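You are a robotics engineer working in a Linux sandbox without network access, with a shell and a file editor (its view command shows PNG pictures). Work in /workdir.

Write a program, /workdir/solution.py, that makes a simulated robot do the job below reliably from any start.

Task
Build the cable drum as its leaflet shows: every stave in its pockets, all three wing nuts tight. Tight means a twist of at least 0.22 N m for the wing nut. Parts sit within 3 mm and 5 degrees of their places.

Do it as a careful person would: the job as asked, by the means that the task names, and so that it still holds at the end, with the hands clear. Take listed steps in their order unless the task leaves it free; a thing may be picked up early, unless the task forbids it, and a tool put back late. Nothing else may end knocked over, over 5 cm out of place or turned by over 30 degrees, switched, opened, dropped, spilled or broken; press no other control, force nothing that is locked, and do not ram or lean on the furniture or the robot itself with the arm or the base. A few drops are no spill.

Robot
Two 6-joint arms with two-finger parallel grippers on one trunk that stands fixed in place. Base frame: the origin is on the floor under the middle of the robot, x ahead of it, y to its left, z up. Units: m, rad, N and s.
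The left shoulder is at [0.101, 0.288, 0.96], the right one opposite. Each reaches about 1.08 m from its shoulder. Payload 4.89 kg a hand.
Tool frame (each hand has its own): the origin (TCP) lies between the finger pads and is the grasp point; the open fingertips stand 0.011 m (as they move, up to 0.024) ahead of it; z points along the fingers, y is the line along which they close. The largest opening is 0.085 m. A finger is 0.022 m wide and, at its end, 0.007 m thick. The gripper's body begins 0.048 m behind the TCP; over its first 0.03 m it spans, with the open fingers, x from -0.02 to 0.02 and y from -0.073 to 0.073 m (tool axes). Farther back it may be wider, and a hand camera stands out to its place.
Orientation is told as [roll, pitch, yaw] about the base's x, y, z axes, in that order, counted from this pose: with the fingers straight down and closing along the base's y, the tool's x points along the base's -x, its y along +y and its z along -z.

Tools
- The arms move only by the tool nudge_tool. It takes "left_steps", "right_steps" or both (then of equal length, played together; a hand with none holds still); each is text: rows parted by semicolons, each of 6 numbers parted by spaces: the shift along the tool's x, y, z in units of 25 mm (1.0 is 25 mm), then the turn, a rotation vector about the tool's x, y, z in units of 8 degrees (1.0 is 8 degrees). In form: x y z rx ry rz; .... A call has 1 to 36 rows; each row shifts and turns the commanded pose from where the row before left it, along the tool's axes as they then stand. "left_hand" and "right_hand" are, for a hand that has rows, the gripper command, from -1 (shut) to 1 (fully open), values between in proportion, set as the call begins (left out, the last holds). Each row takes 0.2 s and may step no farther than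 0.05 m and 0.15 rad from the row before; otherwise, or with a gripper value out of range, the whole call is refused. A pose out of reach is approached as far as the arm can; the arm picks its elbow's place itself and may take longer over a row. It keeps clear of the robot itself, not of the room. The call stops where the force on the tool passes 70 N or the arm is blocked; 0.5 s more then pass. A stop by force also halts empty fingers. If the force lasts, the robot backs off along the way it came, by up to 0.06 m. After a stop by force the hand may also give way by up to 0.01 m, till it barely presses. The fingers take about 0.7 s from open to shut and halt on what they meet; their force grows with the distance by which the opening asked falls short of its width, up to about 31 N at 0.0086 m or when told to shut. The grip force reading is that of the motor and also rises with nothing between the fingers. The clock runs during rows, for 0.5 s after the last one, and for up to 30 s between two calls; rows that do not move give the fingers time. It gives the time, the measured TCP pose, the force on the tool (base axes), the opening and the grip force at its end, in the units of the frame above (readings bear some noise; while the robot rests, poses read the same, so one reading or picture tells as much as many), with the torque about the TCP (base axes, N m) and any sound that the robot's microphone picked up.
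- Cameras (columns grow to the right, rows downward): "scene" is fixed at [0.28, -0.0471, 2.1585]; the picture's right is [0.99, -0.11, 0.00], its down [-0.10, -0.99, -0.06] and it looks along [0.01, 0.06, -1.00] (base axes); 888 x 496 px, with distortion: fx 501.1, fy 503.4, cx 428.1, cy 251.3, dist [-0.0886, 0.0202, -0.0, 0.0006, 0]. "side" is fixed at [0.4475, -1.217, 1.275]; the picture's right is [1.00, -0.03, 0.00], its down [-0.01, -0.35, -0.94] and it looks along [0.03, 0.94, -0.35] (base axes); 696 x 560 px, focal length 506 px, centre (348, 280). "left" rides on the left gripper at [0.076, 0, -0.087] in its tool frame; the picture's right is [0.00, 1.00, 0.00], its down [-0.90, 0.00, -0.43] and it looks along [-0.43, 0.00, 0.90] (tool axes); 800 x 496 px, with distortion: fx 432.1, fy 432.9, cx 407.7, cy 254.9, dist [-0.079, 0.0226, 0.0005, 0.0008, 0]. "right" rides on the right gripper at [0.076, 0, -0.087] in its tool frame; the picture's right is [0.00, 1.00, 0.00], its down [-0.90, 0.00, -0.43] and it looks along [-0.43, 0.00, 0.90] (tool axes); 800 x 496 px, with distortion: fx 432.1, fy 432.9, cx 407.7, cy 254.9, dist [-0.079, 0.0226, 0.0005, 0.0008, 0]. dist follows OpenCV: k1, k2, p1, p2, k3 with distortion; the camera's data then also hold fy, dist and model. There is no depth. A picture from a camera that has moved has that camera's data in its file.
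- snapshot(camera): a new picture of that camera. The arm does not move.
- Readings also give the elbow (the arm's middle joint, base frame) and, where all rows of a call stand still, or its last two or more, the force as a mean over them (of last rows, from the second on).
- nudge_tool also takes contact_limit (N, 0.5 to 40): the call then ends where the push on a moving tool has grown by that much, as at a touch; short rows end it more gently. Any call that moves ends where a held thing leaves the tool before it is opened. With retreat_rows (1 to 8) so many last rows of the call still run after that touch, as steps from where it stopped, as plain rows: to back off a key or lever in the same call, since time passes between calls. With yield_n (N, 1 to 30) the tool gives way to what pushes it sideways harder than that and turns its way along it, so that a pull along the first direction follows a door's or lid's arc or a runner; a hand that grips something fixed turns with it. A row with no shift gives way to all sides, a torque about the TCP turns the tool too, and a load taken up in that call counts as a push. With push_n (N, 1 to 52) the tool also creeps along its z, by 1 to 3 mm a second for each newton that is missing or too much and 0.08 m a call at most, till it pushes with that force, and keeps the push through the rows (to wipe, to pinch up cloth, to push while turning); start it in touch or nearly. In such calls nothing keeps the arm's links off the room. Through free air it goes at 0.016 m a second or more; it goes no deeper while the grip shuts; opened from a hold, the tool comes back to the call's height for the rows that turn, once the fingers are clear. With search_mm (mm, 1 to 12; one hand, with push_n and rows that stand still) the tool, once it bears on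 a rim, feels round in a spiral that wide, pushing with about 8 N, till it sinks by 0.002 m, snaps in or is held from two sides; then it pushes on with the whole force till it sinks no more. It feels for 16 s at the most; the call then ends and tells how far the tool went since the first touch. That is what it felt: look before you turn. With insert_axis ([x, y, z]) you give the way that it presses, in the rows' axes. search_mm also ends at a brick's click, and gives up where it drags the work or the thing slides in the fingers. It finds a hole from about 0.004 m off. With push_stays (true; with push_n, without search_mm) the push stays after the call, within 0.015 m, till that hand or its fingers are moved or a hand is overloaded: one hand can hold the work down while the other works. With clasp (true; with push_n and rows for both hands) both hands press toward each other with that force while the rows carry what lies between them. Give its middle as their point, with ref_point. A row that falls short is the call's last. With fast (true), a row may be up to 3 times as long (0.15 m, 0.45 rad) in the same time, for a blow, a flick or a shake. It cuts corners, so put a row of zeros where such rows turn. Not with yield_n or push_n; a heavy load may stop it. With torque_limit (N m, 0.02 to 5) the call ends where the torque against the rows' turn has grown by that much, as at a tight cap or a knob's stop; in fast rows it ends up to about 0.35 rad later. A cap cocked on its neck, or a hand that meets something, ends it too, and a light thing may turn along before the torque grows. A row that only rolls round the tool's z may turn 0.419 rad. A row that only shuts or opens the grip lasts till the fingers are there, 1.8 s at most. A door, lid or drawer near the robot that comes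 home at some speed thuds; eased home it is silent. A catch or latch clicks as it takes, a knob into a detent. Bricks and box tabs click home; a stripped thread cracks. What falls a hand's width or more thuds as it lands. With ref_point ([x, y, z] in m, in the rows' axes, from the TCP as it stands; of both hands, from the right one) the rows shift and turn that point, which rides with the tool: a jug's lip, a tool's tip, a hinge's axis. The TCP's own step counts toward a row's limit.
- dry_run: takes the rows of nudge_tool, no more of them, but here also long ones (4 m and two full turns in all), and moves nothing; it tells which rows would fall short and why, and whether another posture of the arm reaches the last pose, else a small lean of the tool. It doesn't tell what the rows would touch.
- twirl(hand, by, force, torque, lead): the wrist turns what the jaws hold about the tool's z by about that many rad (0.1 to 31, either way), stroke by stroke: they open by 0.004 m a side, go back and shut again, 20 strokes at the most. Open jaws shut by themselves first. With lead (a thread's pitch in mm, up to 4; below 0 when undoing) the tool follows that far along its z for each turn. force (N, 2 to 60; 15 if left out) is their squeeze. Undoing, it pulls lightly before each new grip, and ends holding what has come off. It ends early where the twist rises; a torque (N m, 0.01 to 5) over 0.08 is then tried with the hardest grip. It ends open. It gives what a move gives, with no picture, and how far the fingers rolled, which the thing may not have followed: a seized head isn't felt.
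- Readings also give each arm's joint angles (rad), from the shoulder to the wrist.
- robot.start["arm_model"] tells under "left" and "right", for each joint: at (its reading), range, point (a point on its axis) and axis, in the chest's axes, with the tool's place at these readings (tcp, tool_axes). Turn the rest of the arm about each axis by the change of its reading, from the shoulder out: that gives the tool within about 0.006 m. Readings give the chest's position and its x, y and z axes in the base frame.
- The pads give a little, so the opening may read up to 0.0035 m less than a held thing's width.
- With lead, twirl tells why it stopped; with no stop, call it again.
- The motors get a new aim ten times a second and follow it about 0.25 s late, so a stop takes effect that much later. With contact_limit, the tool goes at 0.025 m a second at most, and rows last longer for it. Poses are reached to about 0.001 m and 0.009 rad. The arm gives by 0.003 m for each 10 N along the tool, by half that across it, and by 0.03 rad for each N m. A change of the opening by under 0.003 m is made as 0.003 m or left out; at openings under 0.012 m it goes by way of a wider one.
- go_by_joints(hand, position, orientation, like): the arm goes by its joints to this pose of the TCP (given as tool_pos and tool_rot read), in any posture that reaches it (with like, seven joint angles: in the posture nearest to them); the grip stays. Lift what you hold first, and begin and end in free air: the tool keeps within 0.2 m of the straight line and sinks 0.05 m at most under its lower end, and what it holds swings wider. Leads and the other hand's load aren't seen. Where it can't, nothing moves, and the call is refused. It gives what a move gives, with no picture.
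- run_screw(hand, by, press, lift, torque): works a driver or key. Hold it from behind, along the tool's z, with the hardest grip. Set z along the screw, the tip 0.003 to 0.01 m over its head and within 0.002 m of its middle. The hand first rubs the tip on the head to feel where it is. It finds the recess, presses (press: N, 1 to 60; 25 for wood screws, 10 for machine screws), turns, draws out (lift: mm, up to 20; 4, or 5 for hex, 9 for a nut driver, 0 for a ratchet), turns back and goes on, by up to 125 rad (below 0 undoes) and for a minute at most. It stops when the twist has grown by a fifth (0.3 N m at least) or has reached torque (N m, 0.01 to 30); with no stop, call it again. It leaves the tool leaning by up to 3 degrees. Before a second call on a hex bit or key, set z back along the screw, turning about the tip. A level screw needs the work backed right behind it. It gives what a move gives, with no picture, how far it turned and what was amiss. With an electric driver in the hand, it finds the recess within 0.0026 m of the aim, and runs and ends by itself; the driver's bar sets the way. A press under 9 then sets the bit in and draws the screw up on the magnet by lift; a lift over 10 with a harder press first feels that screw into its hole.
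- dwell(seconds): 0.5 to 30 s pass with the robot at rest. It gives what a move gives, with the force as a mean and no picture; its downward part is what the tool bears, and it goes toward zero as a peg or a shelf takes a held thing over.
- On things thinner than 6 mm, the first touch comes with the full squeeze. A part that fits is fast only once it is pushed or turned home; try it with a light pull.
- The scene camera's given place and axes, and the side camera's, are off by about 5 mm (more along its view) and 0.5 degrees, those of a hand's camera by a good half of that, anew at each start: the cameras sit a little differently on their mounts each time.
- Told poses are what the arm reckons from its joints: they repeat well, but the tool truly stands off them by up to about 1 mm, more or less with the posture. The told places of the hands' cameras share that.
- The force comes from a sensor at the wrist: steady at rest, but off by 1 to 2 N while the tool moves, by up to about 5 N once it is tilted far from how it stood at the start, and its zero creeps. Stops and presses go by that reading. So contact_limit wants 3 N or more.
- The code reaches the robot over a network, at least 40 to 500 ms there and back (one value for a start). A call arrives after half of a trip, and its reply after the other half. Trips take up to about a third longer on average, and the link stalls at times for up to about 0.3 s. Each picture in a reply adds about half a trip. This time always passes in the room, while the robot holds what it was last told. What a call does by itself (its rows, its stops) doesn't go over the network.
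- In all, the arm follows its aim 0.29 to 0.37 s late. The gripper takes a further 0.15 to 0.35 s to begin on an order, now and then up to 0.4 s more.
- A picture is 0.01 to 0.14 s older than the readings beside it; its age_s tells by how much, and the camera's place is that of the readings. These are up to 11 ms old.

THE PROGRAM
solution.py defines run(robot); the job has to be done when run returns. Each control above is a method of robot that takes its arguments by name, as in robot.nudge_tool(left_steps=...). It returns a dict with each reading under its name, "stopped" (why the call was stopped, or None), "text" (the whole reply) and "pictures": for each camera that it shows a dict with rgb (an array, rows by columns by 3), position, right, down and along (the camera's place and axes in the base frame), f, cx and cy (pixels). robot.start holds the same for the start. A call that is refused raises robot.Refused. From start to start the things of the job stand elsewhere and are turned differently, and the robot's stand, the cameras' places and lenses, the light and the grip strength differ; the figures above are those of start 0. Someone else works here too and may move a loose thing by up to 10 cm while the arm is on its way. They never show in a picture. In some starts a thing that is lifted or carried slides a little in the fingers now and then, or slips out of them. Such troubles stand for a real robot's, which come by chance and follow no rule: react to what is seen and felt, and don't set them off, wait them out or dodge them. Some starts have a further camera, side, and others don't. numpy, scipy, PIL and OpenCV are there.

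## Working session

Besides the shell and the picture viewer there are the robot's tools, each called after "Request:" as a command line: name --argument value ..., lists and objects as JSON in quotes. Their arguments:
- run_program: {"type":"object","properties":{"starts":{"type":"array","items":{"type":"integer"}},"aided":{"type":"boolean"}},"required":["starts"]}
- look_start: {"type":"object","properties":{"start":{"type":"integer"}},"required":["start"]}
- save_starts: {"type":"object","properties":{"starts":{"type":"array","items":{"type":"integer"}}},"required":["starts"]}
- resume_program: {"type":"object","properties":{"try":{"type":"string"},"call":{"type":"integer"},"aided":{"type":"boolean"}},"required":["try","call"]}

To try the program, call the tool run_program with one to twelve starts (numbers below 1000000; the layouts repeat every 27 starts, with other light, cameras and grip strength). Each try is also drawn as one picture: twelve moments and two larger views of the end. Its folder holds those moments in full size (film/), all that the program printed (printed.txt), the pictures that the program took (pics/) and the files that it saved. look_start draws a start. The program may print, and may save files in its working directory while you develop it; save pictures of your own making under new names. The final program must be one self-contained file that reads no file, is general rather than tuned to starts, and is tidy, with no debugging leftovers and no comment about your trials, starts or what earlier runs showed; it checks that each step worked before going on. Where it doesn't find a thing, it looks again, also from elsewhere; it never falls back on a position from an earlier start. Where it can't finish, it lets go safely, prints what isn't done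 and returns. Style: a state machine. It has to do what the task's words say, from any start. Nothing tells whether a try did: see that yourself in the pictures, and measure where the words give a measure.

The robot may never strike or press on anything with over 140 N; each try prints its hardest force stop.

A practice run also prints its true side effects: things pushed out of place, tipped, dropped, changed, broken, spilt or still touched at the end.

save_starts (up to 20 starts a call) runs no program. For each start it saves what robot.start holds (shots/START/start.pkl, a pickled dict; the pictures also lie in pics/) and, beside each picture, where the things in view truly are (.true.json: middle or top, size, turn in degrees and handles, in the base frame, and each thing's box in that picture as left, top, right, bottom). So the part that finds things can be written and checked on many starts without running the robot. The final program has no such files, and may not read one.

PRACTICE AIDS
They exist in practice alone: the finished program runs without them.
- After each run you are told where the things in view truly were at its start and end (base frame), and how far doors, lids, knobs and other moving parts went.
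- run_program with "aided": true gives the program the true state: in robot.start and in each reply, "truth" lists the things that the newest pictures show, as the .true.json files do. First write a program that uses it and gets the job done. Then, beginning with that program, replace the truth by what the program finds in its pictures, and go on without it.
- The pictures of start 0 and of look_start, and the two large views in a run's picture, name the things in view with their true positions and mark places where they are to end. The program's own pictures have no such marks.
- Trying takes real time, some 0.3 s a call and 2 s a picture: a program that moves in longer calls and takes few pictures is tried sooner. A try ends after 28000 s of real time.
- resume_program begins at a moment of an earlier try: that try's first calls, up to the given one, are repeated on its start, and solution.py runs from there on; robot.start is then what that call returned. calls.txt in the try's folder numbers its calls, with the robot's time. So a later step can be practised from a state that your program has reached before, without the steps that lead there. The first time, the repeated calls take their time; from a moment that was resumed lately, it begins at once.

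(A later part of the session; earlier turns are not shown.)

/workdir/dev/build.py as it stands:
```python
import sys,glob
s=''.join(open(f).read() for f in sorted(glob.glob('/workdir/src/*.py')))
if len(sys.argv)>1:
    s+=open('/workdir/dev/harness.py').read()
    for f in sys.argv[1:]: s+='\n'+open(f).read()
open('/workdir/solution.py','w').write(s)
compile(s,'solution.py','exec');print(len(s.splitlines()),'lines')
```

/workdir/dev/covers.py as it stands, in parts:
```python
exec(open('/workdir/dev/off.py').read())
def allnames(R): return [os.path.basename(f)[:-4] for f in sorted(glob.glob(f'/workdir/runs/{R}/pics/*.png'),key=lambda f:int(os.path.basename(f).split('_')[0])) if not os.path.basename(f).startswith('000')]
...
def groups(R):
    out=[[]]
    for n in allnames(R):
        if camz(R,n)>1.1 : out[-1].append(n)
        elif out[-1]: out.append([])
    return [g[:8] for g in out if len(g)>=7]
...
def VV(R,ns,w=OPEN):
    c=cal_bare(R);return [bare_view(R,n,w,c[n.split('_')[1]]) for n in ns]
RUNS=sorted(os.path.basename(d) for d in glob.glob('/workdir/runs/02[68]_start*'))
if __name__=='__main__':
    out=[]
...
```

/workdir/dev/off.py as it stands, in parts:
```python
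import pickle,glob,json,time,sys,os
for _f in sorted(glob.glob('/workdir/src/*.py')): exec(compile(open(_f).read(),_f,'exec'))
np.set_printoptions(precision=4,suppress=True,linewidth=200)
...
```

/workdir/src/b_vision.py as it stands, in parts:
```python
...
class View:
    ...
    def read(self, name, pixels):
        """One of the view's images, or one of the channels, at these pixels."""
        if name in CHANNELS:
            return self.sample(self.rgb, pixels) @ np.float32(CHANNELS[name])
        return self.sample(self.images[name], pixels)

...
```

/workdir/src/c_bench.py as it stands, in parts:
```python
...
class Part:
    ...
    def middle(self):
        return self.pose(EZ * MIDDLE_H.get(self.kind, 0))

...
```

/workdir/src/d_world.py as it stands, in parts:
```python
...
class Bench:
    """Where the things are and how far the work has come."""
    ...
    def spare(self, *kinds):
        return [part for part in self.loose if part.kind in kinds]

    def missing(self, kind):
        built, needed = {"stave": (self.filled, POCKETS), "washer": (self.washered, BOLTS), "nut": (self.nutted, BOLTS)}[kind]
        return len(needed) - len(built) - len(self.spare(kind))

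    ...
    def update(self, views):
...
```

```bash
cd /workdir; cat src/a_geom.py src/f_arm.py
```

```text
"""Build the cable drum: base flange, nine staves, top flange, three washers, three wing nuts."""
import copy
import functools
import itertools
from collections import namedtuple
from enum import Enum, auto

import cv2
import numpy as np
from scipy.spatial import ConvexHull
from scipy.spatial.transform import Rotation

deg = np.radians
ORIGIN = np.zeros(3)
EX, EY, EZ = np.eye(3)
LEVEL = EX + EY


class Trouble(Exception):
    """A step went wrong; the message says how."""


# ---------------------------------------------------------------- the kit (m)
FLANGE_R, FLANGE_T, AXLE_R = 0.125, 0.015, 0.0128
POCKET_R, POCKET_L, POCKET_W, POCKET_D = 0.0753, 0.047, 0.0129, 0.008
BOLT_CIRCLE, BOLT_R, TIP_R, BOLT_H, HOLE_R, PITCH = 0.0503, 0.004, 0.003, 0.117, 0.0049, 0.00125
BUSH_R, BUSH_BORE, BUSH_H = 0.020, 0.013, 0.016
STAVE_W, STAVE_T, STAVE_L, BEVEL, BEVEL_L = 0.046, 0.012, 0.100, 0.0019, 0.003
RACK_STEP, RACK_HALF, RACK_H, RACK_FLOOR = (0.072, 0.055), (0.105, 0.071), 0.021, 0.006
WASHER_R, WASHER_T, WASHER_BORE = 0.014, 0.008, 0.0045
NUT_SPAN, NUT_R, NUT_H, NUT_WIDEST, WING_T = 0.038, 0.008, 0.021, 0.0145, 0.0044
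WING_W, WING_END, WING_ACROSS = 0.0096, np.array([0.0166, 0, 0.0191]), np.array([0.848, 0, -0.53])
COVER_H = STAVE_L - 2 * POCKET_D + FLANGE_T     # top face of the top flange over that of the base
BOLT_OUT = BOLT_H - COVER_H                     # how far the bolts stand out of the top flange


# ---------------------------------------------------------------- poses
def rot(v):
    return Rotation.from_rotvec(v).as_matrix()


def rx(a):
    return rot(EX * a)


def ry(a):
    return rot(EY * a)


def rz(a):
    return rot(EZ * a)


def wrap(a, period=2 * np.pi):
    return (a + period / 2) % period - period / 2


def unit(v):
    return v / np.linalg.norm(v, axis=-1, keepdims=True)


def heading(v):
    return np.arctan2(v[1], v[0])


def outward(a):
    return np.array([np.cos(a), np.sin(a), 0.0])


def angles(n):
    return np.arange(n) * 2 * np.pi / n


def ring(n):
    return np.array([outward(a) for a in angles(n)])


def apart(a, b):
    """Distance over the ground."""
    return np.linalg.norm(np.asarray(a)[..., :2] - np.asarray(b)[..., :2], axis=-1)


def swing(a, b):
    """Rotation vector of the shortest turn from direction a to direction b."""
    axis = np.cross(a, b)
    s = np.linalg.norm(axis)
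    return np.zeros(3) if s < 1e-9 else axis / s * np.arctan2(s, a @ b)


def box(xs, ys, zs):
    return np.array([[x, y, z] for x in xs for y in ys for z in zs], float)


def cylinder(radius, low, high, centre=ORIGIN, n=24):
    return np.r_[ring(n) * radius + EZ * low, ring(n) * radius + EZ * high] + centre


class Pose:
    def __init__(self, p=(0, 0, 0), R=None):
        self.p = np.array(p, float)
        self.R = np.eye(3) if R is None else R

    def __matmul__(self, other):
        return Pose(self.p + self.R @ other.p, self.R @ other.R)

    def __call__(self, points):
        return np.asarray(points, float) @ self.R.T + self.p

    def inv(self):
        return Pose(-self.R.T @ self.p, self.R.T)

    def moved(self, shift):
        return Pose(self.p + shift, self.R)

    def at_height(self, z):
        return Pose([self.p[0], self.p[1], z], self.R)

    def raised(self, by):
        return self.moved(EZ * by)

    def spun(self, angle):
        return Pose(self.p, self.R @ rz(angle))

    def nudged(self, twist):
        return self @ Pose(twist[:3], rot(twist[3:]))

    def angle_to(self, other):
        return Rotation.from_matrix(self.R.T @ other.R).magnitude()

    @property
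    def yaw(self):
        return heading(self.R[:, 0])

    @property
    def lean(self):
        """Angle of the z axis to the vertical, whichever way it points."""
        return np.arccos(min(1.0, abs(self.R[2, 2])))


# A flange's pose: the middle of its top face, with x toward a bolt or a bolt hole.
BOLTS = ring(3) * BOLT_CIRCLE
POCKETS = [Pose(outward(a) * POCKET_R + EZ * (STAVE_L / 2 - POCKET_D), rz(a + np.pi / 2)) for a in angles(9) + deg(20)]
SLOTS = [Pose([i * RACK_STEP[0], j * RACK_STEP[1], RACK_FLOOR + STAVE_L / 2]) for j in (-1, 0, 1) for i in (-1, 0, 1)]


# ---------------------------------------------------------------- the robot
DOWN = np.diag([-1.0, 1.0, -1.0])
MIRROR = {"right": np.eye(3), "left": np.diag([1.0, -1.0, 1.0])}
ARM_BASE = np.array([0.06, -0.42, 0.96])        # of the right arm; the left one mirrors it
SIDE, WRIST, HAND = 0.134, 0.100, 0.242
STRETCH, ROLL_LIMIT = 0.808, 3.0
OPEN, FINGER_HALF = 0.085, 0.011
CAMERA = Pose([0.076, 0, -0.087], ry(-np.arctan2(0.4306, 0.9025)) @ rz(np.pi / 2))


def facing(yaw=0.0, tilt=0.0):
    """Fingers down, then tilted toward the heading yaw; the camera rides on the side away from it."""
    return rz(yaw) @ ry(-tilt) @ DOWN


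def fingertip(width):
    """How far the fingertips stand ahead of the TCP at this opening."""
    return np.sqrt(0.05715 ** 2 - (width / 2 - 0.0056) ** 2) - 0.0322


def finger_solids(width):
    """Pads, fingers and links as convex solids in the tool frame."""
    half, tip = width / 2, fingertip(width)
    solids = []
    for s in (1, -1):
        solids += [box((-FINGER_HALF, FINGER_HALF), (s * half, s * (half + 0.0068)), (tip - 0.038, tip)),
                   np.r_[box((-0.008, 0.008), (s * (half + 0.005), s * (half + 0.012)), (tip - 0.009,)),
                         box((-0.014, 0.014), (s * (half + 0.003), s * (half + 0.022)), (tip - 0.052, tip - 0.036))],
                   np.r_[box((-0.02, 0.02), (s * (half + 0.002), s * (half + 0.022)), (tip - 0.055, tip - 0.043)),
                         box((-0.014, 0.014), (s * 0.03, s * (0.052 + half / 2)), (-0.065,))]]
    return solids


BODY = [box((-0.02, 0.02), (-0.073, 0.073), (-0.078, -0.048)), box((-0.055, 0.045), (-0.045, 0.045), (-0.16, -0.078)),
        CAMERA(box((-0.024, 0.024), (-0.024, 0.024), (-0.03, 0.003))), box((-0.05, 0.05), (-0.05, 0.05), (-0.3, -0.16))]

Posture = namedtuple("Posture", "stretch pitch bend roll wrists")


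def posture(side, pose):
    """Elbow-up inverse kinematics, as far as planning needs it."""
    flip = MIRROR[side]
    R = flip @ pose.R @ flip
    outer = flip @ pose.p - HAND * R[:, 2]
    w = outer - ARM_BASE
    pan = heading(w) - np.arcsin(min(1.0, SIDE / np.hypot(w[0], w[1])))
    ahead, across = outward(pan), outward(pan + np.pi / 2)
    bend = np.arccos(np.clip(R[:, 2] @ across, -1, 1))
    dip = np.arctan2(-R[:, 2] @ ahead, -R[2, 2])
    link = ahead * np.cos(dip) - EZ * np.sin(dip)
    inner = outer - WRIST * link
    stretch = np.hypot((inner - ARM_BASE) @ ahead, inner[2] - ARM_BASE[2])
    roll = np.arctan2(R[:, 1] @ link, -R[:, 0] @ link) * flip[1, 1]
    end, forearm = inner - SIDE * across, 0.02 * EZ - 0.07 * ahead
    wrists = [outer, (outer + inner) / 2, inner, (inner + end) / 2, end, end + forearm, end + 2 * forearm]
    return Posture(stretch, dip, bend, roll, np.array(wrists) @ flip)


def reachable(side, pose):
    q = posture(side, pose)
    return 0.3 < q.stretch < STRETCH and abs(q.roll) < ROLL_LIMIT and 0.45 < q.bend < 2.7 and -1.2 < q.pitch < 0.9


def drawn_in(side, pose):
    """The pose, drawn toward the arm's base as far as its reach demands."""
    inward = unit((MIRROR[side] @ ARM_BASE - pose.p) * LEVEL)
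    for _ in range(5):
        excess = posture(side, pose).stretch - STRETCH
        if excess < 0:
            break
        pose = pose.moved(inward * (excess + 0.001))
    return pose


def distance_from(side, points):
    return apart(points, MIRROR[side] @ ARM_BASE)


def sides_by_distance(point):
    return sorted(MIRROR, key=lambda side: distance_from(side, point))


# ---------------------------------------------------------------- moving an arm
Load = namedtuple("Load", "kind held width")        # held: the part's pose in the tool frame
# How a held part shows, how exactly it is gripped, and the ways (tool axis, reach, step) in which it may slide.
IN_HAND = {"stave": (STAVE, (0.0015, 0.0003, 0.0015, 0.005, 0.02, 0.005),
                     [(0, 0.008, 0.002), (2, 0.015, 0.0015), (4, deg(15), deg(3))]),
           "cover": (COVER, (0.001, 0.0005, 0.001, 0.005, 0.01, 0.03),
                     [(0, 0.006, 0.002), (2, 0.008, 0.002), (4, deg(12), deg(2)), (5, deg(16), deg(2))]),
           "washer": (WASHER, (0.001, 0.0003, 0.0003, 0, 0.005, 0), [(0, 0.008, 0.002)]),
           "nut": (NUT, (0.001, 0.0005, 0.0005, 0.01, 0.03, 0.03),
                   [(0, 0.006, 0.002), (2, 0.006, 0.002), (3, deg(12), deg(4)), (4, deg(20), deg(5)), (5, deg(12), deg(4))])}


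class Arm:
    def __init__(self, robot, side, readings):
        self.robot, self.side, self.readings = robot, side, readings
        self.mount = self.balance = self.load = None

    def reading(self, name):
        return self.readings[f"{self.side}_{name}"]

    @property
    def pose(self):
        return Pose(self.reading("tool_pos"), Rotation.from_euler("xyz", self.reading("tool_rot")).as_matrix() @ DOWN)

    @property
    def roll(self):
        return posture(self.side, self.pose).roll

    @property
    def twist(self):
        """Torque against a clockwise roll."""
        return -self.pose.R[:, 2] @ self.reading("wrist_torque")

    @property
    def carried(self):
        return self.pose @ self.load.held

    def holds(self, width, slack=0.004):
        return width - slack < self.reading("width") < width + 0.002

    def take_over(self, kind, held):
        self.load = Load(kind, held, self.reading("width") + 0.001)

    def aim(self, goal):
        """The tool pose that brings the load to this pose."""
        return goal @ self.load.held.inv()

    def line(self, start, goal, step):
        """Poses along a straight line, with the wrist rolling the way that its range allows."""
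        lean = swing(start.R[:, 2], goal.R[:, 2])
        roll = heading(((rot(lean) @ start.R).T @ goal.R)[:, 0])
        by_wrist = posture(self.side, goal).roll - posture(self.side, start).roll
        roll += 2 * np.pi * np.round((by_wrist - roll) / (2 * np.pi))
        count = int(np.ceil(max(1, np.linalg.norm(goal.p - start.p) / step, np.hypot(np.linalg.norm(lean), roll) / 0.14)))
        return [Pose(start.p + (goal.p - start.p) * t, rot(lean * t) @ start.R @ rz(roll * t))
                for t in np.arange(1, count + 1) / count]

    def play(self, poses, opening=None, **limits):
        """Send the poses as rows. True if one of the limits ended the move; any other stop is trouble."""
        hand = {} if opening is None else {self.side + "_hand": float(np.clip(2 * opening / OPEN - 1, -1, 1))}
        for first in range(0, len(poses), 36):
            batch = poses[first:first + 36]
            steps = [a.inv() @ b for a, b in zip([self.pose] + batch, batch)]
            rows = [np.r_[s.p / 0.025, Rotation.from_matrix(s.R).as_rotvec() / deg(8)] for s in steps]
            text = ";".join(" ".join(f"{v:.5f}" for v in row) for row in rows)
            self.readings.update(self.robot.nudge_tool(**{self.side + "_steps": text}, **hand, **limits))
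            if self.load and not self.holds(self.load.width):
                raise Trouble(f"the {self.load.kind} has slipped")
            if self.readings["stopped"] and not limits:
                raise Trouble(self.readings["stopped"])
            if self.readings["stopped"]:
                return True
        return False

    def move(self, goal, opening=None, step=0.04):
        self.play(self.line(self.pose, goal, step) + [goal], opening)

    def settle(self, goal, within=0.0004):
        """Go to a pose and correct the landing."""
        for _ in range(3):
            if apart(self.pose.p, goal.p) < within and abs(self.pose.p[2] - goal.p[2]) < 0.001 and self.pose.angle_to(goal) < 0.008:
                break
            self.move(goal)

    def travel(self, goal, height, opening=None):
        """Up to the height, across, and down to the goal. The fingers are set only once they are up."""
        up, over = (drawn_in(self.side, p.at_height(max(p.p[2], height))) for p in (self.pose, goal))
        if opening is not None and abs(opening - self.reading("width")) > 0.003 and up.p[2] > self.pose.p[2] + 0.015:
            self.move(up)
        way = [self.pose] + [up, up] * int(up.p[2] > self.pose.p[2] + 0.003)
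        way += [drawn_in(self.side, p) for p in self.line(up, over, 0.04)]
        way += [over] * int(over.p[2] > goal.p[2] + 0.003) + [goal, goal]
        self.play([p for a, b in zip(way, way[1:]) for p in self.line(a, b, 0.045)], opening)
        if np.linalg.norm(self.pose.p - goal.p) > 0.004 or self.pose.angle_to(goal) > 0.03:
            self.move(goal)
        if np.linalg.norm(self.pose.p - goal.p) > 0.004:
            raise Trouble(f"the {self.side} hand fell short")

    def feel(self, goal, force, step=0.003):
        """Go slowly; True if the tool touched something on the way."""
        return self.play(self.line(self.pose, goal, step) + [goal], contact_limit=force)

    def touch_down(self, goal, entry, force):
        """Lower the load from so high over this pose till it bears; gives how far above the pose that is."""
        aim = self.aim(goal)
        if self.pose.p[2] < aim.p[2] + entry - 0.002:
            self.move(self.pose.at_height(aim.p[2] + entry), step=0.01)
        self.settle(aim.raised(entry), 0.0005)
        self.feel(aim.raised(-0.006), force, 0.002 if entry < 0.005 else 0.003)
        return self.carried.p[2] - goal.p[2]

    def lower(self, goal):
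        """Bring the open fingers down round a part."""
        if self.feel(goal, 6, 0.005):
            if self.pose.p[2] > goal.p[2] + 0.0025:
                raise Trouble("the fingers met something on their way down")
            goal = goal.at_height(self.pose.p[2] + 0.0007)
        self.settle(goal, 0.0007)

    def skim(self, width):
        """Feel for the ground, and stand so that the fingertips just reach it once they have closed to this width."""
        self.feel(self.pose.raised(-0.012), 4, 0.002)
        self.settle(self.pose.raised(fingertip(width) - fingertip(self.reading("width")) - 0.0005), 0.0007)

    def grip(self, opening):
        self.play([self.pose], opening)

    def rise(self):
        """Straight up at first, then as the reach allows."""
        clear, end = lifted(self.pose, 0.018), hover(self.side, self.pose)
        self.play(self.line(self.pose, clear, 0.01) + self.line(clear, end, 0.02) + [end])

    def let_go(self, play=0.012):
        self.load = None
        self.grip(self.reading("width") + play)
        self.rise()

    def regrip(self):
        """Let the fingers finish closing after a slip; whether they still hold the load."""
        load, self.load = self.load, None
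        self.play([self.pose] * 3, 0)
        if self.reading("width") > 0.003:
            self.take_over(load.kind, load.held)
        return self.load is not None

    def lay_down(self, ground):
        """Lower the load where it is until it bears, and let it go."""
        self.load = None
        self.feel(self.pose.at_height(ground), 5, 0.005)
        self.let_go()

    def turn(self, angle, opening=None, step=0.41, **limits):
        """Set the fingers, then roll about the tool's axis."""
        count = int(np.ceil(abs(angle) / step))
        return self.play([self.pose.spun(angle * k / count) for k in range(opening is None, count + 1)], opening, **limits)

    def shoot(self):
        return self.robot.snapshot(camera=self.side)["pictures"][self.side], self.pose, self.reading("width")

    def view(self, shot):
        picture, pose, width = shot
        return View(picture, pose, self.mount, width, self.balance)

    def look(self):
        return self.view(self.shoot())

    def calibrate(self, pictures):
        self.mount, self.balance = find_mount(pictures), find_balance(pictures)
        if self.mount is None or self.balance is None:
            self.mount = None
            raise Trouble(f"the {self.side} camera could not be calibrated")

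    def check_load(self, view):
        """See how the load sits between the fingers, in case it has slid."""
        shape, slack, slides = IN_HAND[self.load.kind]
        pads = self.pose @ Pose(EZ * 0.015)
        found = track([view], shape, self.carried, slack, pads)
        slid = best_fit(track([view], shape, pose, slack, pads) for span in slides for pose in around(self.carried, span, frame=pads))
        if slid.support > max(0.8, found.support + 0.06):
            found = slid
        if found.support > 0.35:
            self.load = self.load._replace(held=self.pose.inv() @ found.pose)
```

```bash
cd /workdir; cat > /tmp/rg.py <<'E'
import sys
src=open('/workdir/dev/off.py').read().replace('/workdir/src/',f'/workdir/{sys.argv[1]}/')
exec(src);exec(open('/workdir/dev/covers.py').read().split("if __name__")[0].split('\n',1)[1])
for R in RUNS:
    G=groups(R);b=Bench();vs=VV(R,G[0][:7]);b.update(vs);b.z,b.z_felt=0.74,True;b.update(vs)
    print(R[-3:],'base',(b.base.middle[:2]*1e3).round(),'miss',[b.missing(k) for k in('stave','washer','nut')],sorted((p.kind[0],*(p.middle[:2]*1e3).round().astype(int).tolist()) for p in b.spare('washer','nut')),'table',b.table.sum()//100,'clut',(b.clutter>0).sum()//100,flush=True)
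E
export OMP_NUM_THREADS=1; (python3 /tmp/rg.py src > /tmp/o0.txt 2>&1 & python3 /tmp/rg.py src_028 > /tmp/o1.txt 2>&1; wait); cat /tmp/o0.txt; diff /tmp/o0.txt /tmp/o1.txt
```

```text
127 base [902. -65.] miss [0, 0, 0] [('n', 671, 298), ('n', 720, -126), ('n', 755, 382), ('w', 674, 20), ('w', 697, 170), ('w', 1011, 289)] table 2096 clut 287
128 base [878. -72.] miss [0, 0, 0] [('n', 632, 394), ('n', 670, 328), ('n', 686, 261), ('w', 715, 410), ('w', 1034, 166), ('w', 1041, 328)] table 2062 clut 269
129 base [848. -75.] miss [0, 0, 0] [('n', 639, -40), ('n', 683, 112), ('n', 836, 105), ('w', 706, 271), ('w', 764, 219), ('w', 982, 114)] table 2096 clut 285
130 base [882. -57.] miss [0, 0, 0] [('n', 640, 99), ('n', 679, 371), ('n', 747, 155), ('w', 678, 231), ('w', 711, 91), ('w', 1044, 243)] table 2085 clut 301
131 base [778. -63.] miss [0, 0, 0] [('n', 658, 215), ('n', 692, 329), ('n', 822, 366), ('w', 767, 104), ('w', 944, 37), ('w', 1020, 4)] table 2093 clut 292
132 base [865. -52.] miss [0, 0, 0] [('n', 639, 136), ('n', 676, 29), ('n', 740, 408), ('w', 637, 347), ('w', 689, -32), ('w', 699, 133)] table 2093 clut 318
133 base [857. -55.] miss [0, 0, 0] [('n', 654, 191), ('n', 690, 19), ('n', 751, 373), ('w', 629, 88), ('w', 658, -106), ('w', 690, 122)] table 2097 clut 311
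134 base [870. -71.] miss [0, 0, 1] [('n', 664, 238), ('n', 717, 259), ('w', 695, 177), ('w', 737, 122), ('w', 1065, 293)] table 2089 clut 273
135 base [793. -58.] miss [0, 0, 0] [('n', 636, 147), ('n', 707, 351), ('n', 754, 272), ('w', 704, 179), ('w', 760, 192), ('w', 1006, 323)] table 2093 clut 383
136 base [789. -86.] miss [0, 0, 0] [('n', 625, -200), ('n', 635, -33), ('n', 719, 104), ('w', 676, 248), ('w', 769, 231), ('w', 912, 91)] table 2090 clut 349
137 base [792. -54.] miss [0, 0, 0] [('n', 618, 302), ('n', 702, 375), ('n', 835, 399), ('w', 712, 193), ('w', 724, 311), ('w', 1066, 317)] table 2055 clut 342
138 base [857. -61.] miss [0, 0, 0] [('n', 721, 106), ('n', 756, 252), ('n', 866, 117), ('w', 636, 217), ('w', 646, -130), ('w', 991, 174)] table 2093 clut 294
139 base [846. -31.] miss [0, 0, 0] [('n', 635, 316), ('n', 739, 286), ('n', 807, 427), ('w', 639, -80), ('w', 675, 259), ('w', 728, 192)] table 2098 clut 319
140 base [783. -68.] miss [0, 0, 0] [('n', 670, 202), ('n', 707, 330), ('n', 789, 107), ('w', 745, 224), ('w', 761, 369), ('w', 1047, 147)] table 2049 clut 305
141 base [882. -52.] miss [0, 0, 0] [('n', 623, 375), ('n', 693, -59), ('n', 750, 119), ('w', 677, 179), ('w', 678, 23), ('w', 688, 125)] table 2094 clut 287
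142 base [831. -72.] miss [0, 0, 0] [('n', 617, 202), ('n', 712, 118), ('n', 729, 175), ('w', 681, 257), ('w', 705, 348), ('w', 1086, 263)] table 2007 clut 289
143 base [846. -65.] miss [0, 0, 0] [('n', 611, 45), ('n', 705, 351), ('n', 738, 145), ('w', 656, -183), ('w', 667, 123), ('w', 1053, 296)] table 2022 clut 271
144 base [749. -80.] miss [0, 0, 0] [('n', 711, 424), ('n', 746, 210), ('n', 1020, 331), ('w', 663, 114), ('w', 768, 411), ('w', 998, 199)] table 2025 clut 295
145 base [785. -46.] miss [0, 0, 0] [('n', 642, 195), ('n', 718, 340), ('n', 946, 386), ('w', 775, 404), ('w', 968, 42), ('w', 980, 201)] table 2021 clut 264
146 base [852.  18.] miss [0, 0, 0] [('n', 644, 329), ('n', 676, 424), ('n', 760, 522), ('w', 677, 261), ('w', 731, 223), ('w', 750, 398)] table 2102 clut 325
6c6
< 132 base [865. -52.] miss [0, 0, 0] [('n', 639, 136), ('n', 676, 29), ('n', 740, 408), ('w', 637, 347), ('w', 689, -32), ('w', 699, 133)] table 2093 clut 318
---
> 132 base [865. -52.] miss [0, 0, 0] [('n', 639, 136), ('n', 676, 30), ('n', 740, 408), ('w', 637, 347), ('w', 689, -32), ('w', 699, 133)] table 2093 clut 318
```

```bash
cd /workdir; rm -rf src_029; cp -r src src_029; python3 dev/build.py; python3 -m pyflakes solution.py 2>&1 | head; python3 -c "import solution; print('ok')"; md5sum solution.py; wc -l solution.py; df -h /workdir | tail -1; free -m
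```

```text
2227 lines
python3.13: No module named pyflakes
ok
2fbaa35857545813ce0700e65010d275  solution.py
2227 solution.py
/dev/vda        252G  7.6G   74G  10% /
               total        used        free      shared  buff/cache   available
Mem:            3984         379        3236          13         606        3605
Swap:              0           0           0
```

Request:
run_program --starts '[147,148,149,150,151,152,153,154,155,156]'

```text
start 147: the program ran to its end; ended at 1099 s after 527 calls; force stops 0; side effects: none; picture: runs/029_start147/film.png
truly, at the start (base frame, m): bolted drum flange middle [0.817, 0.035, 0.806], turned 179.0 degrees; bushed drum flange middle [0.81, -0.255, 0.783], turned -90.0 degrees; drum stave middle [0.82, 0.263, 0.796], turned -90.0 degrees; drum stave middle [0.82, 0.335, 0.796], turned -90.0 degrees; drum stave middle [0.82, 0.407, 0.796], turned -90.0 degrees; drum stave middle [0.875, 0.263, 0.796], turned -90.0 degrees; drum stave middle [0.875, 0.335, 0.796], turned -90.0 degrees; drum stave middle [0.875, 0.407, 0.796], turned -90.0 degrees; drum stave middle [0.93, 0.263, 0.796], turned -90.0 degrees; drum stave middle [0.93, 0.335, 0.796], turned -90.0 degrees; drum stave middle [0.93, 0.407, 0.796], turned -90.0 degrees; thick washer middle [0.735, 0.335, 0.744], turned 144.0 degrees; thick washer middle [0.685, 0.297, 0.744], turned -3.0 degrees; thick washer middle [0.689, 0.455, 0.744], turned -10.0 degrees; wing nut middle [0.717, 0.212, 0.748], turned -75.0 degrees; wing nut middle [0.967, 0.229, 0.748], turned 155.0 degrees
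truly, at the end (base frame, m): bolted drum flange middle [0.746, 0.01, 0.806], turned -159.0 degrees; bushed drum flange middle [0.746, 0.01, 0.854], turned -39.0 degrees; drum stave middle [0.746, -0.065, 0.797], turned -179.0 degrees; drum stave middle [0.81, 0.048, 0.797], turned -59.0 degrees; drum stave middle [0.68, 0.047, 0.797], turned -119.0 degrees; drum stave middle [0.795, -0.047, 0.797], turned -139.0 degrees; drum stave middle [0.77, 0.081, 0.797], turned -19.0 degrees; drum stave middle [0.672, -0.004, 0.797], turned -79.0 degrees; drum stave middle [0.819, -0.002, 0.797], turned -99.0 degrees; drum stave middle [0.719, 0.08, 0.797], turned 20.0 degrees; drum stave middle [0.698, -0.048, 0.797], turned 140.0 degrees; thick washer middle [0.696, 0.018, 0.858], turned -87.0 degrees; thick washer middle [0.778, 0.049, 0.858], turned 73.0 degrees; thick washer middle [0.763, -0.037, 0.858], turned 76.0 degrees; wing nut middle [0.777, 0.049, 0.872], turned 7.0 degrees; wing nut middle [0.696, 0.018, 0.872], turned -143.0 degrees
SET_WASHER: the washer has slipped
STAGE: the nut has slipped
The drum is built.

start 148: the program ran to its end; ended at 1355 s after 623 calls; force stops 0; side effects: none; picture: runs/029_start148/film.png
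truly, at the start (base frame, m): bolted drum flange middle [0.836, -0.074, 0.806], turned 89.0 degrees; bushed drum flange middle [0.81, -0.355, 0.783], turned -90.0 degrees; drum stave middle [0.82, 0.163, 0.796], turned -90.0 degrees; drum stave middle [0.82, 0.235, 0.796], turned -90.0 degrees; drum stave middle [0.82, 0.307, 0.796], turned -90.0 degrees; drum stave middle [0.875, 0.163, 0.796], turned -90.0 degrees; drum stave middle [0.875, 0.235, 0.796], turned -90.0 degrees; drum stave middle [0.875, 0.307, 0.796], turned -90.0 degrees; drum stave middle [0.93, 0.163, 0.796], turned -90.0 degrees; drum stave middle [0.93, 0.235, 0.796], turned -90.0 degrees; drum stave middle [0.93, 0.307, 0.796], turned -90.0 degrees; thick washer middle [1.009, 0.118, 0.744], turned -4.0 degrees; thick washer middle [0.72, 0.238, 0.744], turned -45.0 degrees; thick washer middle [0.997, 0.233, 0.744], turned -22.0 degrees; wing nut middle [0.635, 0.326, 0.748], turned -108.0 degrees; wing nut middle [0.653, 0.133, 0.748], turned 166.0 degrees
truly, at the end (base frame, m): bolted drum flange middle [0.741, -0.014, 0.806], turned 61.0 degrees; bushed drum flange middle [0.741, -0.014, 0.854], turned -59.0 degrees; drum stave middle [0.716, -0.085, 0.797], turned -19.0 degrees; drum stave middle [0.814, -0.001, 0.797], turned 101.0 degrees; drum stave middle [0.692, 0.043, 0.797], turned -139.0 degrees; drum stave middle [0.768, -0.085, 0.797], turned 21.0 degrees; drum stave middle [0.788, 0.044, 0.797], turned -39.0 degrees; drum stave middle [0.667, -0.003, 0.797], turned -99.0 degrees; drum stave middle [0.807, -0.051, 0.797], turned -119.0 degrees; drum stave middle [0.74, 0.061, 0.797], turned 1.0 degrees; drum stave middle [0.676, -0.053, 0.797], turned -59.0 degrees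; thick washer middle [0.741, -0.064, 0.858], turned 75.0 degrees; thick washer middle [0.784, 0.012, 0.858], turned 14.0 degrees; thick washer middle [0.697, 0.011, 0.858], turned 123.0 degrees; wing nut middle [0.741, -0.064, 0.872], turned -47.0 degrees; wing nut middle [0.784, 0.011, 0.872], turned 152.0 degrees
PICK: the nut has slipped
START_NUT: the nut sits askew in the fingers
START_NUT: the nut sits askew in the fingers
The drum is built.

start 149: the program ran to its end; ended at 1226 s after 525 calls; force stops 0; side effects: none; picture: runs/029_start149/film.png
truly, at the start (base frame, m): bolted drum flange middle [0.831, -0.04, 0.806], turned -177.0 degrees; bushed drum flange middle [0.81, -0.355, 0.783], turned -90.0 degrees; drum stave middle [0.82, 0.163, 0.796], turned -90.0 degrees; drum stave middle [0.82, 0.235, 0.796], turned -90.0 degrees; drum stave middle [0.82, 0.307, 0.796], turned -90.0 degrees; drum stave middle [0.875, 0.163, 0.796], turned -90.0 degrees; drum stave middle [0.875, 0.235, 0.796], turned -90.0 degrees; drum stave middle [0.875, 0.307, 0.796], turned -90.0 degrees; drum stave middle [0.93, 0.163, 0.796], turned -90.0 degrees; drum stave middle [0.93, 0.235, 0.796], turned -90.0 degrees; drum stave middle [0.93, 0.307, 0.796], turned -90.0 degrees; thick washer middle [0.632, -0.073, 0.744], turned 99.0 degrees; thick washer middle [0.68, 0.154, 0.744], turned 74.0 degrees; thick washer middle [0.779, 0.143, 0.744], turned 69.0 degrees; wing nut middle [0.644, -0.003, 0.748], turned 54.0 degrees; wing nut middle [0.623, 0.244, 0.748], turned -136.0 degrees
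truly, at the end (base frame, m): bolted drum flange middle [0.749, 0.0, 0.806], turned -171.0 degrees; bushed drum flange middle [0.749, 0.0, 0.854], turned -51.0 degrees; drum stave middle [0.734, -0.073, 0.797], turned -11.0 degrees; drum stave middle [0.82, 0.025, 0.797], turned -71.0 degrees; drum stave middle [0.693, 0.05, 0.797], turned -131.0 degrees; drum stave middle [0.786, -0.065, 0.797], turned 29.0 degrees; drum stave middle [0.788, 0.065, 0.797], turned -31.0 degrees; drum stave middle [0.674, 0.001, 0.797], turned -91.0 degrees; drum stave middle [0.819, -0.027, 0.797], turned -111.0 degrees; drum stave middle [0.738, 0.075, 0.797], turned 9.0 degrees; drum stave middle [0.691, -0.047, 0.797], turned -51.0 degrees; thick washer middle [0.702, 0.019, 0.858], turned -116.0 degrees; thick washer middle [0.757, -0.05, 0.858], turned 38.0 degrees; thick washer middle [0.788, 0.032, 0.858], turned 150.0 degrees; wing nut middle [0.788, 0.032, 0.872], turned -155.0 degrees; wing nut middle [0.702, 0.018, 0.872], turned -18.0 degrees
The drum is built.

start 150: the program ran to its end; ended at 1270 s after 559 calls; force stops 0; side effects: none; picture: runs/029_start150/film.png
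truly, at the start (base frame, m): bolted drum flange middle [0.825, -0.065, 0.806], turned -88.0 degrees; bushed drum flange middle [0.81, -0.355, 0.783], turned -90.0 degrees; drum stave middle [0.82, 0.163, 0.796], turned -90.0 degrees; drum stave middle [0.82, 0.235, 0.796], turned -90.0 degrees; drum stave middle [0.82, 0.307, 0.796], turned -90.0 degrees; drum stave middle [0.875, 0.163, 0.796], turned -90.0 degrees; drum stave middle [0.875, 0.235, 0.796], turned -90.0 degrees; drum stave middle [0.875, 0.307, 0.796], turned -90.0 degrees; drum stave middle [0.93, 0.163, 0.796], turned -90.0 degrees; drum stave middle [0.93, 0.235, 0.796], turned -90.0 degrees; drum stave middle [0.93, 0.307, 0.796], turned -90.0 degrees; thick washer middle [0.663, -0.152, 0.744], turned -176.0 degrees; thick washer middle [0.77, 0.386, 0.744], turned -122.0 degrees; thick washer middle [0.704, 0.433, 0.744], turned 52.0 degrees; wing nut middle [0.9, 0.1, 0.748], turned 81.0 degrees; wing nut middle [0.713, 0.19, 0.748], turned 50.0 degrees
truly, at the end (base frame, m): bolted drum flange middle [0.751, 0.002, 0.806], turned -74.0 degrees; bushed drum flange middle [0.751, 0.002, 0.854], turned -74.0 degrees; drum stave middle [0.759, -0.073, 0.797], turned -174.0 degrees; drum stave middle [0.812, 0.047, 0.797], turned -54.0 degrees; drum stave middle [0.683, 0.033, 0.797], turned -114.0 degrees; drum stave middle [0.806, -0.05, 0.797], turned -134.0 degrees; drum stave middle [0.77, 0.075, 0.797], turned -14.0 degrees; drum stave middle [0.679, -0.019, 0.797], turned -74.0 degrees; drum stave middle [0.826, -0.003, 0.797], turned -94.0 degrees; drum stave middle [0.718, 0.07, 0.797], turned 26.0 degrees; drum stave middle [0.71, -0.06, 0.797], turned 146.0 degrees; thick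 washer middle [0.8, 0.016, 0.858], turned -114.0 degrees; thick washer middle [0.715, 0.037, 0.858], turned 24.0 degrees; thick washer middle [0.74, -0.046, 0.858], turned 129.0 degrees; wing nut middle [0.715, 0.037, 0.872], turned -156.0 degrees; wing nut middle [0.799, 0.016, 0.872], turned 176.0 degrees
PICK: the cover is not where it was
STAGE: the nut has slipped
The drum is built.

start 151: the program ran to its end; ended at 1168 s after 514 calls; force stops 0; side effects: none; picture: runs/029_start151/film.png
truly, at the start (base frame, m): bolted drum flange middle [0.882, -0.025, 0.806], turned -5.0 degrees; bushed drum flange middle [0.81, -0.355, 0.783], turned -90.0 degrees; drum stave middle [0.82, 0.163, 0.796], turned -90.0 degrees; drum stave middle [0.82, 0.235, 0.796], turned -90.0 degrees; drum stave middle [0.82, 0.307, 0.796], turned -90.0 degrees; drum stave middle [0.875, 0.163, 0.796], turned -90.0 degrees; drum stave middle [0.875, 0.235, 0.796], turned -90.0 degrees; drum stave middle [0.875, 0.307, 0.796], turned -90.0 degrees; drum stave middle [0.93, 0.163, 0.796], turned -90.0 degrees; drum stave middle [0.93, 0.235, 0.796], turned -90.0 degrees; drum stave middle [0.93, 0.307, 0.796], turned -90.0 degrees; thick washer middle [0.702, -0.024, 0.744], turned -105.0 degrees; thick washer middle [0.692, -0.097, 0.744], turned -30.0 degrees; thick washer middle [0.807, 0.407, 0.744], turned -179.0 degrees; wing nut middle [0.691, 0.128, 0.748], turned 148.0 degrees; wing nut middle [0.67, 0.243, 0.748], turned 147.0 degrees
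truly, at the end (base frame, m): bolted drum flange middle [0.745, -0.006, 0.806], turned -29.0 degrees; bushed drum flange middle [0.745, -0.005, 0.854], turned -149.0 degrees; drum stave middle [0.76, -0.079, 0.797], turned -169.0 degrees; drum stave middle [0.801, 0.044, 0.797], turned -49.0 degrees; drum stave middle [0.674, 0.019, 0.797], turned -109.0 degrees; drum stave middle [0.803, -0.052, 0.797], turned -129.0 degrees; drum stave middle [0.756, 0.068, 0.797], turned -9.0 degrees; drum stave middle [0.675, -0.033, 0.797], turned -69.0 degrees; drum stave middle [0.82, -0.004, 0.797], turned -89.0 degrees; drum stave middle [0.706, 0.059, 0.797], turned -149.0 degrees; drum stave middle [0.709, -0.072, 0.797], turned 151.0 degrees; thick washer middle [0.769, 0.039, 0.858], turned -121.0 degrees; thick washer middle [0.695, -0.007, 0.858], turned 127.0 degrees; thick washer middle [0.771, -0.048, 0.858], turned 121.0 degrees; wing nut middle [0.769, 0.038, 0.872], turned 149.0 degrees; wing nut middle [0.695, -0.007, 0.872], turned -34.0 degrees
PICK: the washer is not where it was
The drum is built.

start 152: the program ran to its end; ended at 1274 s after 592 calls; force stops 0; side effects: none; picture: runs/029_start152/film.png
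truly, at the start (base frame, m): bolted drum flange middle [0.8, -0.023, 0.806], turned -97.0 degrees; bushed drum flange middle [0.81, -0.355, 0.783], turned -90.0 degrees; drum stave middle [0.82, 0.163, 0.796], turned -90.0 degrees; drum stave middle [0.82, 0.235, 0.796], turned -90.0 degrees; drum stave middle [0.82, 0.307, 0.796], turned -90.0 degrees; drum stave middle [0.875, 0.163, 0.796], turned -90.0 degrees; drum stave middle [0.875, 0.235, 0.796], turned -90.0 degrees; drum stave middle [0.875, 0.307, 0.796], turned -90.0 degrees; drum stave middle [0.93, 0.163, 0.796], turned -90.0 degrees; drum stave middle [0.93, 0.235, 0.796], turned -90.0 degrees; drum stave middle [0.93, 0.307, 0.796], turned -90.0 degrees; thick washer middle [0.691, 0.43, 0.744], turned -96.0 degrees; thick washer middle [0.712, 0.273, 0.744], turned -68.0 degrees; thick washer middle [0.729, 0.346, 0.744], turned 20.0 degrees; wing nut middle [0.625, -0.046, 0.748], turned 61.0 degrees; wing nut middle [0.872, 0.404, 0.748], turned -23.0 degrees
truly, at the end (base frame, m): bolted drum flange middle [0.748, -0.003, 0.806], turned -79.0 degrees; bushed drum flange middle [0.748, -0.003, 0.854], turned -79.0 degrees; drum stave middle [0.749, -0.078, 0.797], turned 1.0 degrees; drum stave middle [0.813, 0.036, 0.797], turned -59.0 degrees; drum stave middle [0.682, 0.034, 0.797], turned -119.0 degrees; drum stave middle [0.797, -0.059, 0.797], turned -139.0 degrees; drum stave middle [0.772, 0.068, 0.797], turned -19.0 degrees; drum stave middle [0.674, -0.017, 0.797], turned -79.0 degrees; drum stave middle [0.822, -0.015, 0.797], turned -99.0 degrees; drum stave middle [0.721, 0.067, 0.797], turned 21.0 degrees; drum stave middle [0.701, -0.061, 0.797], turned 141.0 degrees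; thick washer middle [0.732, -0.049, 0.858], turned 4.0 degrees; thick washer middle [0.797, 0.007, 0.858], turned -27.0 degrees; thick washer middle [0.715, 0.035, 0.858], turned 121.0 degrees; wing nut middle [0.715, 0.035, 0.872], turned 30.0 degrees; wing nut middle [0.731, -0.05, 0.872], turned -46.0 degrees
SET_COVER: the cover has slipped
START_NUT: the nut sits askew in the fingers
START_NUT: the nut sits askew in the fingers
START_NUT: the nut sits askew in the fingers
The drum is built.

start 153: the program ran to its end; ended at 1307 s after 507 calls; force stops 0; side effects: none; picture: runs/029_start153/film.png
truly, at the start (base frame, m): bolted drum flange middle [0.869, -0.046, 0.806], turned 101.0 degrees; bushed drum flange middle [0.81, -0.355, 0.783], turned -90.0 degrees; drum stave middle [0.82, 0.163, 0.796], turned -90.0 degrees; drum stave middle [0.82, 0.235, 0.796], turned -90.0 degrees; drum stave middle [0.82, 0.307, 0.796], turned -90.0 degrees; drum stave middle [0.875, 0.163, 0.796], turned -90.0 degrees; drum stave middle [0.875, 0.235, 0.796], turned -90.0 degrees; drum stave middle [0.875, 0.307, 0.796], turned -90.0 degrees; drum stave middle [0.93, 0.163, 0.796], turned -90.0 degrees; drum stave middle [0.93, 0.235, 0.796], turned -90.0 degrees; drum stave middle [0.93, 0.307, 0.796], turned -90.0 degrees; thick washer middle [0.685, 0.385, 0.744], turned 157.0 degrees; thick washer middle [0.716, 0.207, 0.744], turned -92.0 degrees; thick washer middle [0.675, 0.126, 0.744], turned 143.0 degrees; wing nut middle [0.661, 0.205, 0.748], turned -48.0 degrees; wing nut middle [0.648, 0.042, 0.748], turned 151.0 degrees
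truly, at the end (base frame, m): bolted drum flange middle [0.745, -0.007, 0.806], turned 79.0 degrees; bushed drum flange middle [0.745, -0.007, 0.854], turned -41.0 degrees; drum stave middle [0.744, -0.082, 0.797], turned 179.0 degrees; drum stave middle [0.811, 0.03, 0.797], turned -61.0 degrees; drum stave middle [0.681, 0.032, 0.797], turned -121.0 degrees; drum stave middle [0.792, -0.065, 0.797], turned -141.0 degrees; drum stave middle [0.772, 0.063, 0.797], turned -21.0 degrees; drum stave middle [0.671, -0.018, 0.797], turned -81.0 degrees; drum stave middle [0.819, -0.021, 0.797], turned -101.0 degrees; drum stave middle [0.721, 0.064, 0.797], turned 19.0 degrees; drum stave middle [0.696, -0.063, 0.797], turned 138.0 degrees; thick washer middle [0.761, -0.054, 0.858], turned -126.0 degrees; thick washer middle [0.778, 0.031, 0.858], turned 71.0 degrees; thick washer middle [0.696, 0.003, 0.858], turned -147.0 degrees; wing nut middle [0.696, 0.003, 0.872], turned -35.0 degrees; wing nut middle [0.778, 0.031, 0.872], turned 148.0 degrees
TIGHTEN_NUT: stopped in row 1 (left hand): the held thing left the tool; the commanded pose is now the measured one
The drum is built.

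start 154: the program ran to its end; ended at 1115 s after 510 calls; force stops 0; side effects: none; picture: runs/029_start154/film.png
truly, at the start (base frame, m): bolted drum flange middle [0.902, -0.066, 0.806], turned 4.0 degrees; bushed drum flange middle [0.81, -0.355, 0.783], turned -90.0 degrees; drum stave middle [0.82, 0.163, 0.796], turned -90.0 degrees; drum stave middle [0.82, 0.235, 0.796], turned -90.0 degrees; drum stave middle [0.82, 0.307, 0.796], turned -90.0 degrees; drum stave middle [0.875, 0.163, 0.796], turned -90.0 degrees; drum stave middle [0.875, 0.235, 0.796], turned -90.0 degrees; drum stave middle [0.875, 0.307, 0.796], turned -90.0 degrees; drum stave middle [0.93, 0.163, 0.796], turned -90.0 degrees; drum stave middle [0.93, 0.235, 0.796], turned -90.0 degrees; drum stave middle [0.93, 0.307, 0.796], turned -90.0 degrees; thick washer middle [0.699, 0.168, 0.744], turned -71.0 degrees; thick washer middle [0.676, 0.017, 0.744], turned 41.0 degrees; thick washer middle [1.013, 0.287, 0.744], turned -176.0 degrees; wing nut middle [0.673, 0.297, 0.748], turned 52.0 degrees; wing nut middle [0.757, 0.381, 0.748], turned 96.0 degrees
truly, at the end (base frame, m): bolted drum flange middle [0.746, -0.003, 0.806], turned -33.0 degrees; bushed drum flange middle [0.746, -0.003, 0.854], turned -33.0 degrees; drum stave middle [0.754, -0.078, 0.797], turned -173.0 degrees; drum stave middle [0.806, 0.041, 0.797], turned -53.0 degrees; drum stave middle [0.677, 0.027, 0.797], turned -113.0 degrees; drum stave middle [0.8, -0.054, 0.797], turned -134.0 degrees; drum stave middle [0.763, 0.07, 0.797], turned -13.0 degrees; drum stave middle [0.674, -0.025, 0.797], turned -73.0 degrees; drum stave middle [0.821, -0.007, 0.797], turned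 -93.0 degrees; drum stave middle [0.712, 0.065, 0.797], turned -153.0 degrees; drum stave middle [0.704, -0.065, 0.797], turned 146.0 degrees; thick washer middle [0.768, -0.047, 0.858], turned 139.0 degrees; thick washer middle [0.773, 0.039, 0.858], turned 150.0 degrees; thick washer middle [0.696, 0.0, 0.858], turned -60.0 degrees; wing nut middle [0.696, 0.0, 0.872], turned -34.0 degrees; wing nut middle [0.768, -0.048, 0.872], turned 140.0 degrees
The drum is built.

start 155: the program ran to its end; ended at 1083 s after 521 calls; force stops 0; side effects: none; picture: runs/029_start155/film.png
truly, at the start (base frame, m): bolted drum flange middle [0.879, -0.071, 0.806], turned 176.0 degrees; bushed drum flange middle [0.81, -0.355, 0.783], turned -90.0 degrees; drum stave middle [0.82, 0.163, 0.796], turned -90.0 degrees; drum stave middle [0.82, 0.235, 0.796], turned -90.0 degrees; drum stave middle [0.82, 0.307, 0.796], turned -90.0 degrees; drum stave middle [0.875, 0.163, 0.796], turned -90.0 degrees; drum stave middle [0.875, 0.235, 0.796], turned -90.0 degrees; drum stave middle [0.875, 0.307, 0.796], turned -90.0 degrees; drum stave middle [0.93, 0.163, 0.796], turned -90.0 degrees; drum stave middle [0.93, 0.235, 0.796], turned -90.0 degrees; drum stave middle [0.93, 0.307, 0.796], turned -90.0 degrees; thick washer middle [1.036, 0.167, 0.744], turned -179.0 degrees; thick washer middle [1.045, 0.328, 0.744], turned -76.0 degrees; thick washer middle [0.715, 0.412, 0.744], turned 12.0 degrees; wing nut middle [0.67, 0.329, 0.748], turned 52.0 degrees; wing nut middle [0.632, 0.395, 0.748], turned -26.0 degrees
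truly, at the end (base frame, m): bolted drum flange middle [0.745, -0.004, 0.806], turned -175.0 degrees; bushed drum flange middle [0.745, -0.004, 0.854], turned -55.0 degrees; drum stave middle [0.725, -0.077, 0.797], turned -15.0 degrees; drum stave middle [0.818, 0.015, 0.797], turned -75.0 degrees; drum stave middle [0.691, 0.049, 0.797], turned -135.0 degrees; drum stave middle [0.776, -0.073, 0.797], turned 25.0 degrees; drum stave middle [0.788, 0.057, 0.797], turned -35.0 degrees; drum stave middle [0.67, 0.002, 0.797], turned -95.0 degrees; drum stave middle [0.813, -0.036, 0.797], turned -115.0 degrees; drum stave middle [0.739, 0.07, 0.797], turned 5.0 degrees; drum stave middle [0.683, -0.047, 0.797], turned -55.0 degrees; thick washer middle [0.699, 0.017, 0.858], turned -70.0 degrees; thick washer middle [0.749, -0.055, 0.858], turned 15.0 degrees; thick washer middle [0.786, 0.025, 0.858], turned 47.0 degrees; wing nut middle [0.699, 0.017, 0.872], turned -40.0 degrees; wing nut middle [0.749, -0.054, 0.872], turned -44.0 degrees
STAGE: the washer has slipped
The drum is built.

start 156: the program ran to its end; ended at 1172 s after 554 calls; force stops 0; side effects: none; picture: runs/029_start156/film.png
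truly, at the start (base frame, m): bolted drum flange middle [0.849, -0.075, 0.806], turned 95.0 degrees; bushed drum flange middle [0.81, -0.355, 0.783], turned -90.0 degrees; drum stave middle [0.82, 0.163, 0.796], turned -90.0 degrees; drum stave middle [0.82, 0.235, 0.796], turned -90.0 degrees; drum stave middle [0.82, 0.307, 0.796], turned -90.0 degrees; drum stave middle [0.875, 0.163, 0.796], turned -90.0 degrees; drum stave middle [0.875, 0.235, 0.796], turned -90.0 degrees; drum stave middle [0.875, 0.307, 0.796], turned -90.0 degrees; drum stave middle [0.93, 0.163, 0.796], turned -90.0 degrees; drum stave middle [0.93, 0.235, 0.796], turned -90.0 degrees; drum stave middle [0.93, 0.307, 0.796], turned -90.0 degrees; thick washer middle [0.985, 0.116, 0.744], turned 13.0 degrees; thick washer middle [0.707, 0.273, 0.744], turned 82.0 degrees; thick washer middle [0.766, 0.221, 0.744], turned -13.0 degrees; wing nut middle [0.684, 0.113, 0.748], turned -48.0 degrees; wing nut middle [0.64, -0.039, 0.748], turned 71.0 degrees
truly, at the end (base frame, m): bolted drum flange middle [0.744, -0.009, 0.806], turned 71.0 degrees; bushed drum flange middle [0.744, -0.009, 0.854], turned -49.0 degrees; drum stave middle [0.732, -0.083, 0.797], turned 171.0 degrees; drum stave middle [0.814, 0.018, 0.797], turned 111.0 degrees; drum stave middle [0.685, 0.039, 0.797], turned -129.0 degrees; drum stave middle [0.782, -0.073, 0.797], turned -149.0 degrees; drum stave middle [0.78, 0.057, 0.797], turned -29.0 degrees; drum stave middle [0.669, -0.01, 0.797], turned -89.0 degrees; drum stave middle [0.814, -0.033, 0.797], turned -109.0 degrees; drum stave middle [0.73, 0.065, 0.797], turned 11.0 degrees; drum stave middle [0.687, -0.059, 0.797], turned -49.0 degrees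; thick washer middle [0.753, -0.058, 0.858], turned 107.0 degrees; thick washer middle [0.696, 0.007, 0.858], turned -153.0 degrees; thick washer middle [0.782, 0.024, 0.858], turned 64.0 degrees; wing nut middle [0.782, 0.024, 0.872], turned 154.0 degrees; wing nut middle [0.697, 0.007, 0.872], turned 25.0 degrees
PICK: the nut is not where it was
The drum is built.
```

```bash
cd /workdir; md5sum solution.py; ls runs/029_start153 runs/029_start153/film; ls runs/029_start153/pics | tail -4; tail -25 runs/029_start153/calls.txt | cut -c1-260
```

```text
2fbaa35857545813ce0700e65010d275  solution.py
runs/029_start153:
calls.txt
film
film.png
pics
printed.txt
solution.py

runs/029_start153/film:
00_0s.png
01_55s.png
02_108s.png
03_155s.png
04_221s.png
05_312s.png
06_434s.png
07_621s.png
08_856s.png
09_1005s.png
10_1178s.png
11_1307s.png
559_left.json
559_left.png
561_left.json
561_left.png
483 1253.5 s snapshot
484 1256.7 s nudge_tool
485 1257.2 s snapshot
486 1260.4 s nudge_tool
487 1263.1 s nudge_tool
488 1263.6 s snapshot
489 1266.5 s nudge_tool
490 1266.9 s snapshot
491 1270.1 s nudge_tool
492 1270.6 s snapshot
493 1273.1 s nudge_tool
494 1273.6 s snapshot
495 1282.4 s nudge_tool
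496 1282.8 s snapshot
497 1286.0 s nudge_tool
498 1289.2 s nudge_tool
499 1291.0 s nudge_tool
500 1292.3 s nudge_tool
501 1293.7 s nudge_tool
502 1295.4 s nudge_tool
503 1297.6 s nudge_tool
504 1298.1 s snapshot
505 1301.6 s nudge_tool
506 1302.1 s snapshot
507 1306.7 s nudge_tool
```

```bash
cd /workdir; cat > /tmp/ends.py <<'E'
import glob,os,cv2,numpy as np
ims=[]
for d in sorted(glob.glob('/workdir/runs/029_start*')):
    f=sorted(glob.glob(d+'/pics/*.png'),key=lambda f:int(os.path.basename(f).split('_')[0]))[-1]
    im=cv2.imread(f)[0:440,160:640].copy();cv2.putText(im,d[-3:],(5,22),0,0.8,(0,255,255),2);ims.append(cv2.resize(im,None,fx=0.8,fy=0.8,interpolation=cv2.INTER_AREA))
cv2.imwrite('/workdir/v/a.png',np.vstack([np.hstack(ims[:5]),np.hstack(ims[5:])]))
E
python3 /tmp/ends.py
```

```text
(no output)
```

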